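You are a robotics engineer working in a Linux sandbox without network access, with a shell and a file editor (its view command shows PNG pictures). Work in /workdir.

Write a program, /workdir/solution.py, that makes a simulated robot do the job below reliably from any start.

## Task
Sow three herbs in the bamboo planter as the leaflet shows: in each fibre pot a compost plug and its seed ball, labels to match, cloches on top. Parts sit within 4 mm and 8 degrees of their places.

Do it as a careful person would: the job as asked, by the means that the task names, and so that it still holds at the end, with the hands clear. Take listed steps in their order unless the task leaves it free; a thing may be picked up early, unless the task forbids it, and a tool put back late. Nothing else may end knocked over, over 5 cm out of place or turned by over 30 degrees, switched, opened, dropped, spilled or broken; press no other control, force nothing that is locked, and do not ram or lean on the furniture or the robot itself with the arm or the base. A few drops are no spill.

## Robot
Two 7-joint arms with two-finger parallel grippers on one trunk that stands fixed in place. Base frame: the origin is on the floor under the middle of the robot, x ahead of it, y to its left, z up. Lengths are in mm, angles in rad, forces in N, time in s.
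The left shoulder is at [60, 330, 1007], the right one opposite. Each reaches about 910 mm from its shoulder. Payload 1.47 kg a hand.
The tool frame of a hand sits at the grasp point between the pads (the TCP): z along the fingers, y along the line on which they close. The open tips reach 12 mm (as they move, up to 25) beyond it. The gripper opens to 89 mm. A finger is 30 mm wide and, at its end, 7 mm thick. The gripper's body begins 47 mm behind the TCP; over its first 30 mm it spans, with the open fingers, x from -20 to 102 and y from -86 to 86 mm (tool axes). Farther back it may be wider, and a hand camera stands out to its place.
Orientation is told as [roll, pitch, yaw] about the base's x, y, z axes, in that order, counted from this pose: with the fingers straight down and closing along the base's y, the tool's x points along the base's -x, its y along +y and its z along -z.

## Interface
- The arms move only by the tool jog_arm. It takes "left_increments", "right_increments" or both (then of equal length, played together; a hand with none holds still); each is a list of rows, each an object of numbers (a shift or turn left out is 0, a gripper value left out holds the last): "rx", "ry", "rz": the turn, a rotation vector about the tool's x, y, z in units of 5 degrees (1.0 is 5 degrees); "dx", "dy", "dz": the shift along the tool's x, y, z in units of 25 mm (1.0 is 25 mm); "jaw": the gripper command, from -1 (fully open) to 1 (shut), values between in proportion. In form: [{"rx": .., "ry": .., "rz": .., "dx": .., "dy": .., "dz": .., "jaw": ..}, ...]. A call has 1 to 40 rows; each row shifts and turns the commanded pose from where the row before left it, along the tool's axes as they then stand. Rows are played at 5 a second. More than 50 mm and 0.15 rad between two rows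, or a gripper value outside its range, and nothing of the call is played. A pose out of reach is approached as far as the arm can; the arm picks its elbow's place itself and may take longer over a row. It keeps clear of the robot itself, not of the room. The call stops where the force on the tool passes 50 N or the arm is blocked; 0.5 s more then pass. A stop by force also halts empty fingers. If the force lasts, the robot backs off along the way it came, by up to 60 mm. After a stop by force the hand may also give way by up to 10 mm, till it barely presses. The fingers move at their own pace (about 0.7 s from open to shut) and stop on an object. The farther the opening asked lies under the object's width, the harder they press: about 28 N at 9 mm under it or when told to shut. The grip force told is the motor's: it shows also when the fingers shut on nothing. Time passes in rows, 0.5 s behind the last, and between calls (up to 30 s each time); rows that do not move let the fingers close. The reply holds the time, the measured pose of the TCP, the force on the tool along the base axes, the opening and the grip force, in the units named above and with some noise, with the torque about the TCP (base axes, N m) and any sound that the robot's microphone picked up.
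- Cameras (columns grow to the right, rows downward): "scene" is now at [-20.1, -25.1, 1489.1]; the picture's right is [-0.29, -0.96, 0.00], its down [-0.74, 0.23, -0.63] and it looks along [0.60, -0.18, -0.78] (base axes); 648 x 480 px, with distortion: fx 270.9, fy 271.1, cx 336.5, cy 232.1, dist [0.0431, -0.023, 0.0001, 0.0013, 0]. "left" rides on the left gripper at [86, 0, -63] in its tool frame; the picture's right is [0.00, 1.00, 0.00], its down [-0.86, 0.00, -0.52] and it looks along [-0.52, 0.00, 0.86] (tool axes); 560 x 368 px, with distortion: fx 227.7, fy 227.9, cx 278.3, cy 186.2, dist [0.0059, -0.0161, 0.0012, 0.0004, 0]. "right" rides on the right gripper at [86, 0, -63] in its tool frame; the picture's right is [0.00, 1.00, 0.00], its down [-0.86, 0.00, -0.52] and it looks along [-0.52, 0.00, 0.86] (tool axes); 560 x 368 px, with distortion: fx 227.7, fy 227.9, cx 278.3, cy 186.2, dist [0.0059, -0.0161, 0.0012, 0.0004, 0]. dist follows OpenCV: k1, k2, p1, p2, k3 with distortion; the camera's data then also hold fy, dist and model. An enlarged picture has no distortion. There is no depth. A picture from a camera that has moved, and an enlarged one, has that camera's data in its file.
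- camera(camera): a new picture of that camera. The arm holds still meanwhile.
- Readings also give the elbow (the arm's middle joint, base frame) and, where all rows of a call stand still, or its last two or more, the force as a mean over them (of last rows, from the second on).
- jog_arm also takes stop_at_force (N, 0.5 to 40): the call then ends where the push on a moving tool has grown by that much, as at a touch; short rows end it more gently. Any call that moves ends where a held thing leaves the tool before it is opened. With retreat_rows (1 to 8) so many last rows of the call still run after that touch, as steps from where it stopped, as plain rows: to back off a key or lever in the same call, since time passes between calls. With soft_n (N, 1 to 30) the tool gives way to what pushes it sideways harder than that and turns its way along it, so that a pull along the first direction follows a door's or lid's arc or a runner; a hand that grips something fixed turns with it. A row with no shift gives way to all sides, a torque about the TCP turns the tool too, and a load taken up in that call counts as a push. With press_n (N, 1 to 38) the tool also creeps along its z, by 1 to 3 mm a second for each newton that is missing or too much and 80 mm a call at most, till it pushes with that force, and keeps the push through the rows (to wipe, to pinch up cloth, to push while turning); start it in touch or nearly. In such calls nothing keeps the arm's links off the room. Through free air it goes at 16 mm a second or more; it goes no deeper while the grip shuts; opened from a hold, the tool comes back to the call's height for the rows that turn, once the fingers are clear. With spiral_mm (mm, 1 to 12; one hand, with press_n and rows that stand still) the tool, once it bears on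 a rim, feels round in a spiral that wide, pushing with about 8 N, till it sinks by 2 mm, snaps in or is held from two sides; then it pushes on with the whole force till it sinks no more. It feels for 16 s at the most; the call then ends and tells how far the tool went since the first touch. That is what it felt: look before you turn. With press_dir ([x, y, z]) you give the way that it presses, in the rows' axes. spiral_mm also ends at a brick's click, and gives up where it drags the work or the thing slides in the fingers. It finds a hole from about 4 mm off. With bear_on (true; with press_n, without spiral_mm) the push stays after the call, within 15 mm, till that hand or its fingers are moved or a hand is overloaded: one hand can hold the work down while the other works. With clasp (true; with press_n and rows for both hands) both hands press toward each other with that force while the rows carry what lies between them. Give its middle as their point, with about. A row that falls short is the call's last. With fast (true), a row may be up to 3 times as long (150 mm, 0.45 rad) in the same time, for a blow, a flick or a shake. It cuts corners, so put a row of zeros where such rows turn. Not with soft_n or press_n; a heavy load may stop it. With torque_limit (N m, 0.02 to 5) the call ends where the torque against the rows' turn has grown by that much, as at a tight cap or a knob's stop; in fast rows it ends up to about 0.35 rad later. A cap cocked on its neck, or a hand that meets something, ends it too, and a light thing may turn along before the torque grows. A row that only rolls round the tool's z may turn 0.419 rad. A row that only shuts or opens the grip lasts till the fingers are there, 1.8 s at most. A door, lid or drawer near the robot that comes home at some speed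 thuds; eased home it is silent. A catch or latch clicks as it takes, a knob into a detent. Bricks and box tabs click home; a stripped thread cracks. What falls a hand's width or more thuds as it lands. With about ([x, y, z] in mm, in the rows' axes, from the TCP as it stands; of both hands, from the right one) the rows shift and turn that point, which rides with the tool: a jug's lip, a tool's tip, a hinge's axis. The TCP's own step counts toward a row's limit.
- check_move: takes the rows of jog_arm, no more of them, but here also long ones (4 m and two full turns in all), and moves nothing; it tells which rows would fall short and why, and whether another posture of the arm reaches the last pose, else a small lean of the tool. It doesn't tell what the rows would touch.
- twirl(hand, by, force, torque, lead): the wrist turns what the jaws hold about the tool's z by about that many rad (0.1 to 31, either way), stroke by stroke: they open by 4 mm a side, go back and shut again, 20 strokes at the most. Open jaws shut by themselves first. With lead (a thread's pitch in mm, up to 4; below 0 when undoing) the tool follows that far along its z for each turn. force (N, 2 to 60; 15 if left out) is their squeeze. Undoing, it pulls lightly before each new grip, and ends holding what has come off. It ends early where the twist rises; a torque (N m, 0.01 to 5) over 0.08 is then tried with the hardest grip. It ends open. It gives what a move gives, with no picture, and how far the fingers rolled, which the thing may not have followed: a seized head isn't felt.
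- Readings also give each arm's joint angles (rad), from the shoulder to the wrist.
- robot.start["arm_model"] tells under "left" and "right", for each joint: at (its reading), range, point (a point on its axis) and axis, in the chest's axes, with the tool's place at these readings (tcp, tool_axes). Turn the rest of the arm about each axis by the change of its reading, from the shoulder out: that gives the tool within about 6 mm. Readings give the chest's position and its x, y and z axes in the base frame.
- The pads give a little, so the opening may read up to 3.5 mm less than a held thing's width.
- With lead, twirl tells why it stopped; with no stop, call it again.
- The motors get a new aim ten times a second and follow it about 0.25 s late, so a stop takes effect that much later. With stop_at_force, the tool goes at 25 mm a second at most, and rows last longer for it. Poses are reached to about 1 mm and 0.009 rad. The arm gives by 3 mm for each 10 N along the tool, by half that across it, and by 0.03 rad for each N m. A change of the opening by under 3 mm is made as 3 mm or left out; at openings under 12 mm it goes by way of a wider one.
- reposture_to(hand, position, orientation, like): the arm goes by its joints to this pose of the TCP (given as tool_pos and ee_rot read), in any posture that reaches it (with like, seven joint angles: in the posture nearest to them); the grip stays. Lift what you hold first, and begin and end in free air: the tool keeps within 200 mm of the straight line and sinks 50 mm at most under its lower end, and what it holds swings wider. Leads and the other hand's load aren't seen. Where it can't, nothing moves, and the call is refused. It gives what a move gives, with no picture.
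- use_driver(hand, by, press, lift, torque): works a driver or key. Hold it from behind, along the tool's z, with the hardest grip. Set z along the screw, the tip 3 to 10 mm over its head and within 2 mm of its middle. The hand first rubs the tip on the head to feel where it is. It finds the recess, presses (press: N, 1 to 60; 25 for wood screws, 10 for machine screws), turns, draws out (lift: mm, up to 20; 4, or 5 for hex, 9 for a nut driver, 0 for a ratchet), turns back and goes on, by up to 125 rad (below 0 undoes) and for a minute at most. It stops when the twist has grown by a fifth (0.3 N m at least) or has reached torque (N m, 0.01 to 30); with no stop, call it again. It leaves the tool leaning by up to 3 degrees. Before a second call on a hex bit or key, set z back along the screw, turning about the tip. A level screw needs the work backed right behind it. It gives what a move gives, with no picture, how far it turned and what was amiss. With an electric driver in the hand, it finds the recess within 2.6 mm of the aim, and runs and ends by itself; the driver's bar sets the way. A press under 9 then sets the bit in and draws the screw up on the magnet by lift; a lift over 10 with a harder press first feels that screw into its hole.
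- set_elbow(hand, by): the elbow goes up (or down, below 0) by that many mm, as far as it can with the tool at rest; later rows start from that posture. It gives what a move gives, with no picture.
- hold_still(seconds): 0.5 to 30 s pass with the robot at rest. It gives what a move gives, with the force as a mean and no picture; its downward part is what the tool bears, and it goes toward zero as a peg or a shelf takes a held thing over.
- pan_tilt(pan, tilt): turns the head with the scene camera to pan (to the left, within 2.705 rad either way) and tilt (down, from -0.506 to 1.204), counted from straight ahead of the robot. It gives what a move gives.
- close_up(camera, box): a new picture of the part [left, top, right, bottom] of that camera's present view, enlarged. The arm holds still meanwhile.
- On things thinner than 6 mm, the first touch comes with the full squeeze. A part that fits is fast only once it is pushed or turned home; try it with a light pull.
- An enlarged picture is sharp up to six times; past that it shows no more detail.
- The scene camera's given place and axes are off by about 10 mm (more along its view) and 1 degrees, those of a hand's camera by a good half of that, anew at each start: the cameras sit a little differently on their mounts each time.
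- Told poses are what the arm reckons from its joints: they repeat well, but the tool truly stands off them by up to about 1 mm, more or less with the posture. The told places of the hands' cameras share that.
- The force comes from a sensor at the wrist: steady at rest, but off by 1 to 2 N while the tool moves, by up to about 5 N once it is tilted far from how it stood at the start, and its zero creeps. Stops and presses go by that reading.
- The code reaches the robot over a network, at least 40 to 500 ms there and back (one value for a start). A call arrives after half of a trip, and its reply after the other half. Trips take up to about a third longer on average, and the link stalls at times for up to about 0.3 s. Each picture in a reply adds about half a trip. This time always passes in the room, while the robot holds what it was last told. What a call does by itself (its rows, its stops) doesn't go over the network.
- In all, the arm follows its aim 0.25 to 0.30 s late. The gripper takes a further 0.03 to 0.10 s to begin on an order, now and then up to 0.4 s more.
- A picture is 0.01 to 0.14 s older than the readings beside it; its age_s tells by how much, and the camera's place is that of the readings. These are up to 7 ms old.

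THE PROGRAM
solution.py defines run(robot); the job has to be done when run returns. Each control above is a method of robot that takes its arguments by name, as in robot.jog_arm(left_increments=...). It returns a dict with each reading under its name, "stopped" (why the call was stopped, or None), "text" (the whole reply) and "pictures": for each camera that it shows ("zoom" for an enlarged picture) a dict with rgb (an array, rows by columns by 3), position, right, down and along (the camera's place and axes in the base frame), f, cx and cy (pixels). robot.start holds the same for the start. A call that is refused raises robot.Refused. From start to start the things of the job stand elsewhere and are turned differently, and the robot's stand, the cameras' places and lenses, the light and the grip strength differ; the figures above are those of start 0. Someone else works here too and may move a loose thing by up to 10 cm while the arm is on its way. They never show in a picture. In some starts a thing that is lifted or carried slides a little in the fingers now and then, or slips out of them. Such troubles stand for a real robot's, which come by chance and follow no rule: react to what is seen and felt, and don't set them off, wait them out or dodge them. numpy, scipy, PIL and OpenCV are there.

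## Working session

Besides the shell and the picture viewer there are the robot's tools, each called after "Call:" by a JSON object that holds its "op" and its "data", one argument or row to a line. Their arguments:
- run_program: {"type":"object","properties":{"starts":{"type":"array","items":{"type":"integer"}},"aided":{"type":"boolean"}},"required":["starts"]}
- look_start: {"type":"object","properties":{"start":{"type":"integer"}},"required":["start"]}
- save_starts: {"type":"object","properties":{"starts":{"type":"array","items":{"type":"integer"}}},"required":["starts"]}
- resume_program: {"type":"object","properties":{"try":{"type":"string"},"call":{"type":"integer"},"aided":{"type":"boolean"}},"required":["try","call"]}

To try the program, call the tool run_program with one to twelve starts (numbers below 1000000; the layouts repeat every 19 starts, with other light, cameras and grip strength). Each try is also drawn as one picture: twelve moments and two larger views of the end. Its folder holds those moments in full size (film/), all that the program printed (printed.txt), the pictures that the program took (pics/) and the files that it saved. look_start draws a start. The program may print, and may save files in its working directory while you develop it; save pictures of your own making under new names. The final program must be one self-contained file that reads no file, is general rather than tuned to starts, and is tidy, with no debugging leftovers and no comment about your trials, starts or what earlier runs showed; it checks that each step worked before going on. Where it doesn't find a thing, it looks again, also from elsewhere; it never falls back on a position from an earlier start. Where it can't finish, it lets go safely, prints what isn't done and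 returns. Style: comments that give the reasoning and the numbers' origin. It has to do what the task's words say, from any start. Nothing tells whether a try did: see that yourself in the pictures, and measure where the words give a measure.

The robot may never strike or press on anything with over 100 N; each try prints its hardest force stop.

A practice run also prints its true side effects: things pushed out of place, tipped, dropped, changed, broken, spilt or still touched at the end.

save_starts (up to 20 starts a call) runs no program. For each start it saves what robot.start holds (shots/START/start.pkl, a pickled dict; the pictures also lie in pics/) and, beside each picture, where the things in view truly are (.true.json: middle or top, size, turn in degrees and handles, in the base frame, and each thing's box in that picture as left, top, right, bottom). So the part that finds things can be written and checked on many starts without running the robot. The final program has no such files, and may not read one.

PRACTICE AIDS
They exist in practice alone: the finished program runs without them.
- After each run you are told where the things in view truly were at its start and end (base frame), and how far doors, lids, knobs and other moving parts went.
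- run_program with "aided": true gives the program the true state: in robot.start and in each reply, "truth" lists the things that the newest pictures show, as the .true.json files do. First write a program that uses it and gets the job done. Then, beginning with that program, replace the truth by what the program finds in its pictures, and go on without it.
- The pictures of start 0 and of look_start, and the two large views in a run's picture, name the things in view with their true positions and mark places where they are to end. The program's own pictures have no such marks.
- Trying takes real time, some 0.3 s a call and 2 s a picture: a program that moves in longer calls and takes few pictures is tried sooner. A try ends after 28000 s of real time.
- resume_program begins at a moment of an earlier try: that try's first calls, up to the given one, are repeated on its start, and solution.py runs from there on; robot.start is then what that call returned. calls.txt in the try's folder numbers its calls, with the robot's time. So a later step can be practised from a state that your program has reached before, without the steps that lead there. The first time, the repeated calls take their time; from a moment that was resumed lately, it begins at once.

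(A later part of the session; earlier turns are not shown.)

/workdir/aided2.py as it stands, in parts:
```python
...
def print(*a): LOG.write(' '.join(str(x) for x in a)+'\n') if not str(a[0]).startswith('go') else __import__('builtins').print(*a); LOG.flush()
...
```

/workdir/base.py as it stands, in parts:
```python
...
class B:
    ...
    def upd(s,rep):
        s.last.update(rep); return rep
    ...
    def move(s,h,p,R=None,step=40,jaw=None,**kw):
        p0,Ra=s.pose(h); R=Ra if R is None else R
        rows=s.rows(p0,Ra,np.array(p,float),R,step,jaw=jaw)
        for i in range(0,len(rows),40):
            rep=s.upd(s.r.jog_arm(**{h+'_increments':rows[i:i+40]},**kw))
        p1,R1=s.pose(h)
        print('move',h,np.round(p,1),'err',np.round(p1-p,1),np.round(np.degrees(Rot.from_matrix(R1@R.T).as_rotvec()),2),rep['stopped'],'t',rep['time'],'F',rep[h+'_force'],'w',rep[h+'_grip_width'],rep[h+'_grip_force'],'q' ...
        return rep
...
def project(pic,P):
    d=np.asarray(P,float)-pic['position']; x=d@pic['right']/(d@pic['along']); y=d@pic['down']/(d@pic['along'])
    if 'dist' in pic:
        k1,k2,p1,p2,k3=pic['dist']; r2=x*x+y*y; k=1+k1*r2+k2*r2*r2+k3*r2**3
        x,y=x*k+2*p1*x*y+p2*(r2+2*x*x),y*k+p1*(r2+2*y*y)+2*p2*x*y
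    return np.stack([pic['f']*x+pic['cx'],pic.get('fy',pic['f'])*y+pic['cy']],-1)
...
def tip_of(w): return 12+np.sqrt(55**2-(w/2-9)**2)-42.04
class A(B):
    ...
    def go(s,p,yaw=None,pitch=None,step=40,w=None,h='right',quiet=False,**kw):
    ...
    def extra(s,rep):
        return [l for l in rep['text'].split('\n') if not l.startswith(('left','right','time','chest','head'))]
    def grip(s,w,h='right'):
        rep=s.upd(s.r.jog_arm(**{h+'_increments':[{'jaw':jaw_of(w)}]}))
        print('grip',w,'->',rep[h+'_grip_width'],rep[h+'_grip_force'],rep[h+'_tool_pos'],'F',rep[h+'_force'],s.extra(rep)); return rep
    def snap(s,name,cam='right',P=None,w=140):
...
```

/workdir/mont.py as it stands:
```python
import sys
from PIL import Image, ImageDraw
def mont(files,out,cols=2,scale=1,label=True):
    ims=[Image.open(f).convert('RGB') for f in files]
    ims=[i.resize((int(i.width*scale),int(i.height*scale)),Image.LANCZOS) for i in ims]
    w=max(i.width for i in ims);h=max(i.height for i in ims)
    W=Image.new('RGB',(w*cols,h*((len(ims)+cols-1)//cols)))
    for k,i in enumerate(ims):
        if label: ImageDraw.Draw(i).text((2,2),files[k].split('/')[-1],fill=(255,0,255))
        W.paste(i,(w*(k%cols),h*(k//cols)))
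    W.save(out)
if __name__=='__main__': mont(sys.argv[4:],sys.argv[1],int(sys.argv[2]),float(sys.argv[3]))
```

```bash
cd /workdir; for s in 1 5 7 8 9 10 11 12 13 14 15 16; do echo "== $s"; grep -v ' ok pitch\|^posture' runs/008_start$s/log.txt | sed 's/array//g; s/the commanded pose.*//; s/ q \[[^]]*\]//' | cut -c1-190 | head -14; done
```

```text
== 1
pot1.0 MOVED fibre pot [362.0, -131.0, 769.0] -> [388.0, -188.0, 769.0] tilt 0 yaw -35.0 -25.0 t 35.4 hand [362.3, -131.3, 840.9]
pot1.0 MOVED fibre pot [388.0, -188.0, 769.0] -> [392.0, -195.0, 769.0] tilt 0 yaw -25.0 -25.0 t 35.4 hand [362.3, -131.3, 840.9]
pot1.0 EMPTY (53.2, 18.3)
pot1.1 60.8 go [ 727.7 -301.2  878.2] 133.0 0 err [-91.   29.1   0.7] [-0.2  0.1  0. ] F [-0.3, -0.4, 0.8] w 54.0 2.5 ['stopped in row 7 (right hand): the held thing left th ['stopped in row
pot1.1 LOST at [636.7, -272.1, 878.9] 60.8 54.0 2.5
   now {'name': 'fibre pot', 'centre': [638.0, -272.0, 803.0], 'size': [62.0, 62.0, 58.0], 'yaw': -32.0, 'tilt': 0, 'foot_top_z': [774.0, 832.0]}
pot1.2 GIVE UP {'name': 'fibre pot', 'centre': [638.0, -272.0, 803.0], 'size': [62.0, 62.0, 58.0], 'yaw': -32.0, 'tilt': 0, 'foot_top_z': [774.0, 832.0]}
pot0.0 MOVED blue parsley label [614.0, -330.0, 794.0] -> [611.0, -332.0, 794.0] tilt 4 yaw -45.0 -45.0 t 81.0 hand [667.9, -236.7, 852.1]
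pot0.0 MOVED fibre pot [638.0, -272.0, 803.0] -> [596.0, -279.0, 773.0] tilt 61 yaw -32.0 21.0 t 81.0 hand [667.9, -236.7, 852.1]
pot-1.0 EMPTY (50.2, 0.1)
pot-1.1 grip ['stopped in row 1 (right hand): the held thing left the tool; 
plug0.0 BAD [ -1.7  -3.2 772. ] 0
ball-1.0 212.0 go [ 555. -277.  808.] 59.0 0 err [0.7 0.9 3.7] [ 0.  -0.2 -0.2] F [-2.0, 0.2, 4.0] w 35.0 0.0 [] []
ball-1.0 MOVED red basil label [649.0, -365.0, 794.0] -> [654.0, -371.0, 794.0] tilt 8 yaw -45.0 -46.0 t 212.0 hand [555.7, -276.1, 811.7]
== 5
label-1.0 MOVED yellow dill label [659.0, -430.0, 794.0] -> [661.0, -428.0, 794.0] tilt 2 yaw -48.0 -48.0 t 235.8 hand [626.4, -392.9, 945.3]
label0.0 BAD [ -2.   -2.3 794. ] 3
== 7
plug-1.0 BAD [-3.20e+00  7.00e-01  7.72e+02] 0
label0.0 BAD [ 17.   12.4 769. ] 58
label1.0 MOVED yellow dill label [699.0, -186.0, 769.0] -> [712.0, -176.0, 762.0] tilt 63 yaw -55.0 -56.0 t 244.6 hand [570.8, -361.9, 944.6]
== 8
ball1.0 BAD [ 3.50e+00 -7.00e-01  7.91e+02] 30
cloche1.0 SLID pitch 20 grip (17.5, 16.8) 17.5 16.7 [-23.9  -2.3  49.8] (([-23.1,   1.3,  49. ]), 1) (([-23.9,   1.1,  49.8]), 0)
cloche0.0 295.7 go [ 823.5 -345.   965.2] 178.95584259168103 30 err [ 0.  -1.9  2.4] [-0.1 -0.5  0.4] F [0.7, 0.1, -0.4] w 18.0 17.2 [] []
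== 9
pot1.0 SLID pitch 0 grip (55.0, 5.6) 55.0 4.1 [-0.7 -0.1 35.2] (([-1.5,  1.7, 33.9]), 3) (([-1. ,  1.6, 34.4]), 3)
plug0.0 SLID pitch 0 grip (43.5, 11.0) 43.5 10.4 [ 0.3 -0.1 39.7] (([ 0.6,  0.2, 38.5]), 1) (([ 0.4,  2.3, 39.5]), 3)
plug0.0 MOVED fibre pot [655.0, -221.0, 777.0] -> [653.0, -223.0, 777.0] tilt 0 yaw -47.0 -51.0 t 130.8 hand [655.8, -219.7, 890.7]
plug0.0 BAD [ -4.8  -3.1 772. ] 0
ball0.0 BAD [ -2.8  -1.1 791. ] 22
cloche-1.0 345.4 go [ 623.4 -139.9  965. ] 180 25 err [ 3.1  0.2 -0.8] [-0.3  0.2 -0.2] F [-0.2, -0.6, -0.7] w 17.9 20.1 [] []
cloche-1.0 SLID pitch 25 grip (17.9, 19.6) 17.9 20.3 [-26.1   0.8  49.6] (([-24.6,  -0.4,  46.6]), 0) (([-26.7,  -0.5,  49.1]), 0)
== 10
cloche1.0 BAD [ 1.00e-01 -3.20e+00  8.14e+02] 0
cloche-1.0 357.6 go [ 872.5 -472.1  895.2] 170.08060109420154 30 err [-0.3  1.3 -3. ] [-0. -0.  0.] F [0.4, 0.8, -1.0] w 18.1 19.7 [] []
cloche-1.0 359.2 go [ 812.5 -472.1  965.2] 170.08060109420154 30 err [-0.4 -2.3  3. ] [-0.1 -0.1 -0.1] F [0.6, 0.4, 0.6] w 18.1 19.5 [] []
cloche-1.0 SLID pitch 30 grip (18.1, 19.5) 17.6 19.6 [-27.9  -0.1  48. ] (([-23.6,   2. ,  43.2]), 0) (([-26.9,   0.6,  48.3]), 0)
== 11
pot1.0 37.2 go [ 417.  -152.   803.2] 131.0 0 err [0.3 0.2 3.3] [ 0.1 -0.1 -0.2] F [0.0, 0.0, 0.3] w 78.0 0.2 ['stopped in row 2 (right hand): the force on the tool changed  ["stopped in row
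label0.0 321.8 go [ 685.5 -181.2  945.6] 131.0 0 err [ 2.  -3.   0.7] [ 0.1 -0.6 -0.4] F [0.0, -1.1, 0.3] w 2.4 22.9 [] []
== 12
pot1.0 MOVED fibre pot [400.0, -137.0, 769.0] -> [406.0, -197.0, 769.0] tilt 0 yaw -49.0 -52.0 t 27.6 hand [400.5, -137.1, 842.0]
pot1.0 MOVED fibre pot [406.0, -198.0, 769.0] -> [406.0, -201.0, 769.0] tilt 0 yaw -52.0 -52.0 t 29.9 hand [405.3, -198.0, 899.6]
ball1.0 SLID pitch 0 grip (18.0, 10.5) 18.0 10.5 [-0.5 -0.3 20.9] (([-0.3,  0.1, 20.1]), 2) (([-0.3, -0.5, 18.1]), 2)
label0.0 258.8 go [ 674.8 -213.5  945.6] 139.0 0 err [ 2.4 -2.8  0.3] [-0.2 -0.  -0.5] F [0.3, -0.9, -0.1] w 2.4 18.6 [] []
cloche0.0 320.4 go [ 643.  -256.5  964.6] 180 20 err [ 1.2 -1.   3.3] [0.4 0.  0. ] F [0.0, -0.1, -0.6] w 18.0 19.3 [] []
== 13
start 10.6 go [ 691. -211. 1000.] 44.0 15 err [-8.3 -5.8 -7. ] [ 1.7 -2.1  0.3] F [0.2, -0.1, 0.3] w 89.0 0.1 [] []
ball0.0 BAD [-3.80e+00 -1.00e-01  7.91e+02] 14
cloche-1.0 SLID pitch 45 grip (17.9, 19.6) 17.9 19.9 [-34.    0.5  44.7] (([-31.3,   1.2,  42.5]), 0) (([-34.6,   1. ,  44.8]), 1)
== 14
plug1.0 SLID pitch 0 grip (43.6, 11.2) 43.2 10.4 [-0.9  1.  38.9] (([-0.3, -0.4, 38.4]), 1) (([-0.6,  2. , 38.3]), 5)
plug0.0 BAD [ -1.2  -3.3 772. ] 0
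cloche1.0 306.9 go [ 753.3 -529.5  900. ] 163.94467372838028 20 err [ 2.1  2.8 -0.4] [0.3 0.1 0.2] F [-0.6, 0.0, -0.1] w 43.9 0.1 [] []
cloche1.0 SLID pitch 20 grip (17.5, 20.1) 17.5 19.9 [-23.4  -0.4  49.5] (([-24.9,  -0.3,  53.8]), 1) (([-24.7,   0.1,  53.9]), 0)
cloche-1.0 363.9 go [ 884.5 -484.2  894.8] 169.40955809858713 40 err [-0.9  1.6 -3.5] [0.  0.  0.2] F [-0.8, 0.0, -1.5] w 18.2 20.0 [] []
cloche-1.0 SLID pitch 40 grip (18.2, 20.3) 18.2 20.2 [-31.5  -0.   45.5] (([-27.9,   1.4,  42.2]), 1) (([-31.8,   0.8,  45. ]), 0)
== 15
label-1.0 BAD [ -3.4  -1.6 794. ] 2
cloche1.0 SLID pitch 20 grip (17.5, 19.3) 17.5 18.7 [-24.2  -1.6  48.1] (([-24. ,   1.3,  48.1]), 0) (([-24.1,   1.9,  48.3]), 0)
== 16
plug-1.0 193.0 go [ 592.7 -159.6  885.4] 123.0 0 err [-0.1  0.5  3. ] [-0.  -0.2 -0.1] F [-0.2, 0.8, 0.4] w 44.8 17.0 [] []
label-1.0 MOVED blue parsley label [601.0, -373.0, 794.0] -> [603.0, -371.0, 794.0] tilt 3 yaw -43.0 -43.0 t 310.3 hand [637.1, -406.3, 944.7]
cloche-1.0 455.8 go [ 855.  -556.4  895.1] 164.1020894019073 35 err [-0.4  0.7 -3.6] [ 0.1  0.1 -0.1] F [0.4, 0.9, -1.5] w 17.5 19.6 [] []
cloche-1.0 458.0 go [ 795.  -556.4  965.1] 164.1020894019073 35 err [-0.  -1.5  2.8] [-0.  -0.2 -0.2] F [0.0, 0.5, 0.0] w 17.5 19.9 [] []
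cloche-1.0 461.5 go [ 590.6 -159.6  965.1] 180 35 err [-2.4 -1.6  0.9] [-0.1  0.1  0.7] F [0.0, 0.4, -0.1] w 17.5 19.7 [] []
cloche-1.0 SLID pitch 35 grip (17.5, 19.8) 17.5 19.4 [-30.   -0.2  46.7] (([-27.3,   0.7,  43.8]), 0) (([-30.8,   0.1,  45.3]), 1)
```

```bash
cd /workdir; grep -h '^pot' runs/008_start1/log.txt | sed 's/array//g' | cut -c1-150 | tail -7; cat base.py > solution.py; cat >> solution.py <<'E'
def run(robot):
    import io,contextlib
    b=A(robot); T=robot.start['truth']; out=[]
    with contextlib.redirect_stdout(io.StringIO()):
        b.move('left',[400,330,1100]); b.go([430,-230,1000],60,0)
        P=[np.array(t['centre'][:2]) for t in T if 'pot' in t['name']]
        def g(w):
            r=b.grip(w); r2=b.upd(robot.hold_still(seconds=1.0)); out.append(f"{w}: {r['right_grip_width']}/{r['right_grip_force']} {r2['right_grip_width']}/{r2['right_grip_force']} {(r['stopped'] or '')[30:50]}{b.extra(r)[1:]}")
        for i,(dep,seq) in enumerate([(16,[64,60,57,54,51,48,45,54,66]),(28,[64,51,70,46,70]),(8,[53,70,53,70,40,70])]):
            p=P[i]; b.go([*p,890],135,0,w=78); b.go([*p,798-dep+tip_of(58)]); out.append(f'| dep {dep}')
            for w in seq:
                g(w)
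                if w in(45,46,40): b.snap(f'sq{i}',P=[*p,790],w=280)
            b.grip(78); b.go([*p,870]); T2=b.snap(f'af{i}',P=[*p,790],w=200); out.append(str([(t['centre'],t['size'],t['tilt']) for t in T2 if 'pot' in t['name']][i:i+1]))
    open('log.txt','w').write('\n'.join(out))
E
```

```text
pot1.2 GIVE UP {'name': 'fibre pot', 'centre': [638.0, -272.0, 803.0], 'size': [62.0, 62.0, 58.0], 'yaw': -32.0, 'tilt': 0, 'foot_top_z': [774.0, 832.
pot0.0 MOVED blue parsley label [614.0, -330.0, 794.0] -> [611.0, -332.0, 794.0] tilt 4 yaw -45.0 -45.0 t 81.0 hand [667.9, -236.7, 852.1]
pot0.0 MOVED fibre pot [638.0, -272.0, 803.0] -> [596.0, -279.0, 773.0] tilt 61 yaw -32.0 21.0 t 81.0 hand [667.9, -236.7, 852.1]
pot0.0 ok pitch 0 grip (54.0, 5.1) 54.0 4.2 [-0.2 -0.4 35.5] (([-1. , -0.3, 34.6]), 0) (([-1.1,  0.2, 35.1]), 0)
pot-1.0 EMPTY (50.2, 0.1)
pot-1.1 grip ['stopped in row 1 (right hand): the held thing left the tool; the commanded pose is now the measured one']
pot-1.1 ok pitch 0 grip (55.9, 4.4) 53.6 3.2 [-0.5  0.5 33.6] (([-0.4, -0.6, 34. ]), 0) (([ 0.1, -0.9, 34. ]), 0)
```

Call:
{"op": "run_program", "data": {
  "starts": [0],
  "aided": true
}}

```text
start 0: the program ran to its end; ended at 90 s after 66 calls; force stops 0; side effects: sow pot broken; picture: runs/009_start0/film.png
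truly, at the start (base frame, mm): bamboo planter middle [674.0, -210.0, 757.0], turned -43.0 degrees; fibre pot middle [415.0, -159.0, 769.0], turned -40.0 degrees; compost plug middle [337.0, -95.0, 761.0], turned -16.0 degrees; red seed ball middle [547.0, -326.0, 761.0], turned -36.0 degrees; red basil label middle [666.0, -356.0, 794.0], turned -44.0 degrees; clear cloche middle [720.0, -494.0, 780.0], turned -43.0 degrees; fibre pot middle [475.0, -88.0, 769.0], turned -46.0 degrees; compost plug middle [404.0, -31.0, 761.0], turned -44.0 degrees; yellow seed ball middle [466.0, -267.0, 761.0], turned -36.0 degrees; yellow dill label middle [702.0, -391.0, 794.0], turned -44.0 degrees; clear cloche middle [826.0, -371.0, 780.0], turned -29.0 degrees; fibre pot middle [633.0, 6.0, 769.0], turned -67.0 degrees; compost plug middle [471.0, 27.0, 761.0], turned -17.0 degrees; blue seed ball middle [506.0, -297.0, 761.0], turned -36.0 degrees; blue parsley label middle [630.0, -322.0, 794.0], turned -44.0 degrees; clear cloche middle [847.0, -565.0, 780.0], turned -40.0 degrees
truly, at the end (base frame, mm): bamboo planter middle [674.0, -210.0, 757.0], turned -43.0 degrees; fibre pot middle [415.0, -161.0, 769.0], turned -38.0 degrees; compost plug middle [337.0, -95.0, 761.0], turned -16.0 degrees; red seed ball middle [547.0, -326.0, 761.0], turned -36.0 degrees; red basil label middle [666.0, -356.0, 794.0], turned -44.0 degrees; clear cloche middle [720.0, -494.0, 780.0], turned -43.0 degrees; fibre pot middle [475.0, -88.0, 769.0], turned -46.0 degrees; compost plug middle [404.0, -31.0, 761.0], turned -44.0 degrees; yellow seed ball middle [466.0, -267.0, 761.0], turned -36.0 degrees; yellow dill label middle [702.0, -391.0, 794.0], turned -44.0 degrees;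 clear cloche middle [826.0, -371.0, 780.0], turned -29.0 degrees; fibre pot middle [633.0, 6.0, 769.0], turned -65.0 degrees; compost plug middle [471.0, 27.0, 761.0], turned -17.0 degrees; blue seed ball middle [506.0, -297.0, 761.0], turned -36.0 degrees; blue parsley label middle [630.0, -322.0, 794.0], turned -44.0 degrees; clear cloche middle [847.0, -565.0, 780.0], turned -40.0 degrees
```

```bash
cd /workdir/runs/009_start0; cat log.txt;  python3 ../../mont.py ../../m0.png 3 0.8 sq?z_zoom.png af?z_zoom.png
```

```text
| dep 16
64: 64.0/0.1 64.0/0.1 []
60: 60.4/1.0 60.4/1.1 []
57: 58.1/2.0 58.4/1.6 []
54: 56.1/4.1 56.1/3.7 []
51: 53.5/7.1 53.5/7.0 []
48: 52.1/9.1 52.1/8.9 []
45: 50.5/10.8 50.5/11.4 []
54: 55.4/3.5 55.4/3.4 []
66: 66.3/0.2 66.3/0.0 []
[([415.0, -161.0, 769.0], [62.0, 62.0, 58.0], 0)]
| dep 28
64: 64.4/0.2 64.4/0.0 []
51: 54.1/6.3 54.1/5.8 []
70: 70.3/0.0 70.3/0.1 []
46: 50.5/11.0 50.5/11.0 []
70: 70.3/0.0 70.3/0.1 []
[([475.0, -88.0, 769.0], [62.0, 62.0, 58.0], 0)]
| dep 8
53: 55.1/4.6 55.1/3.8 []
70: 69.6/0.0 69.6/0.0 []
53: 55.1/5.4 54.8/4.5 []
70: 70.3/0.0 70.3/0.1 []
40: 47.2/19.6 45.5/14.5 []
70: 69.6/0.0 69.6/0.1 []
[([633.0, 6.0, 769.0], [62.0, 62.0, 58.0], 0)]
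```

View /workdir/m0.png

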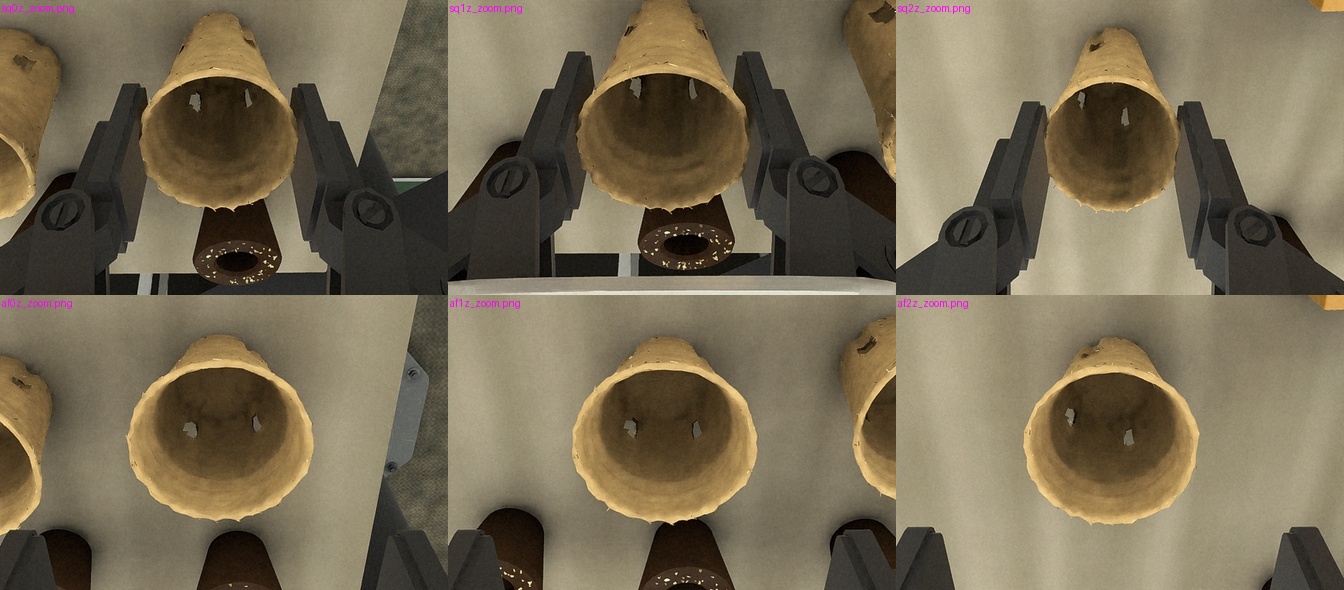

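```bash
cd /workdir; cat > ds.py <<'E'
import pickle,glob,cv2,numpy as np
def load(f):
    d=pickle.load(open(f,'rb')); d['pic']['rgb']=cv2.imdecode(d['pic'].pop('png'),1)[...,::-1].copy(); d['file']=f; return d
RUNS=[f'runs/006_start{s}' for s in (2,3,4,6)]+[f'runs/008_start{s}' for s in (1,5,7,8,9,10,11,12,13,14,15,16)]
def files(run,pat): return sorted(glob.glob(f'{run}/*_{pat}.pkl'))
def things(d,k): return [t for t in d['known'] if k in t['name']]
def at(d,x,y,z):
    pl=things(d,'planter')[0]; a=np.radians(pl['yaw']); return np.array([pl['centre'][0]+x*np.cos(a)-y*np.sin(a),pl['centre'][1]+x*np.sin(a)+y*np.cos(a),z])
E
cat > meas.py <<'E'
from ds import *
from base import project
def col(d,P,r=3):
    u,v=project(d['pic'],P).round().astype(int); return np.median(d['pic']['rgb'][max(v-r,0):v+r+1,max(u-r,0):u+r+1].reshape(-1,3),0)
def lc(c): return f"{c[0]:3.0f},{c[1]:3.0f},{c[2]:3.0f}"
print('run planter table | red yellow blue | knob plug | scene-med')
ims=[]
for r in RUNS:
    d=load(files(r,'cal0')[0]); o=[np.mean([col(d,at(d,x,30,774)) for x in(-100,-44,44,100)],0),col(d,at(d,-40,-85,740))]
    for i,k in enumerate(['red seed','yellow seed','blue seed']):
        d=load(files(r,f'ball{i}_pre_z')[0]); im=d['pic']['rgb']; u,v=project(d['pic'],things(d,k)[0]['centre']).astype(int); w=im[max(v-35,0):v+35,u-35:u+35].reshape(-1,3).astype(float); s=np.ptp(w,axis=1)/w.sum(1); o.append(np.median(w[s>np.percentile(s,92)],0))
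    d=load(files(r,'survey_z')[0]); o.append(np.median(d['pic']['rgb'][200:400,200:450].reshape(-1,3),0))
    print(r[-2:],' | '.join(lc(c) for c in o))
    ims.append(cv2.resize(d['pic']['rgb'][...,::-1],None,fx=.7,fy=.7,interpolation=cv2.INTER_AREA))
cv2.imwrite('m0.png',np.vstack([np.hstack(ims[i:i+4]) for i in range(0,16,4)]))
E
python3 meas.py
```

```text
run planter table | red yellow blue | knob plug | scene-med
t2 222,166, 82 | 136,126,102 | 162, 62, 52 | 202,168, 54 |  61, 96,149 | 109, 99, 70
t3 184,136, 68 | 100, 93, 76 | 117, 42, 35 | 172,145, 46 |  52, 84,133 | 113,100, 69
t4 162,124, 62 |  93, 89, 76 | 129, 49, 44 | 158,135, 46 |  49, 81,136 | 118,103, 74
t6 195,150, 76 | 108,103, 86 | 135, 52, 45 | 181,156, 52 |  59, 97,155 | 120,107, 74
t1 193,140, 67 |  91, 83, 66 | 146, 55, 45 | 169,141, 43 |  63, 97,147 | 132,117, 79
t5 188,144, 82 | 132,128,114 | 154, 61, 57 | 187,166, 60 |  58, 97,163 | 115,104, 77
t7 172,132, 68 |  93, 88, 75 | 128, 49, 43 | 162,141, 47 |  50, 83,135 |  86, 81, 59
t8 206,152, 78 |  85, 76, 63 | 146, 55, 47 | 161,134, 43 |  55, 87,138 | 121,110, 74
t9 214,162, 86 | 123,115, 99 | 139, 52, 47 | 192,164, 57 |  54, 88,145 | 110, 98, 72
10 178,138, 73 |  90, 86, 73 | 133, 52, 46 | 161,142, 48 |  53, 90,148 | 115,102, 75
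11 187,142, 81 | 103, 99, 88 | 156, 63, 59 | 192,169, 62 |  56, 93,157 | 123,109, 78
12 197,138, 66 | 112, 96, 74 | 164, 59, 47 | 196,156, 48 |  64, 94,140 | 118,108, 76
13 207,163, 86 | 116,113, 97 | 145, 58, 52 | 200,176, 62 |  57, 94,153 | 117,106, 78
14 175,116, 57 | 125,109, 85 | 156, 56, 45 | 195,153, 47 | 123, 89, 51 | 126,114, 79
15 188,134, 67 | 118,105, 84 | 140, 49, 40 | 180,146, 45 |  54, 83,130 | 117, 98, 65
16 209,153, 77 | 131,120, 96 | 174, 67, 56 | 187,156, 49 |  69,107,163 | 121,103, 62
```

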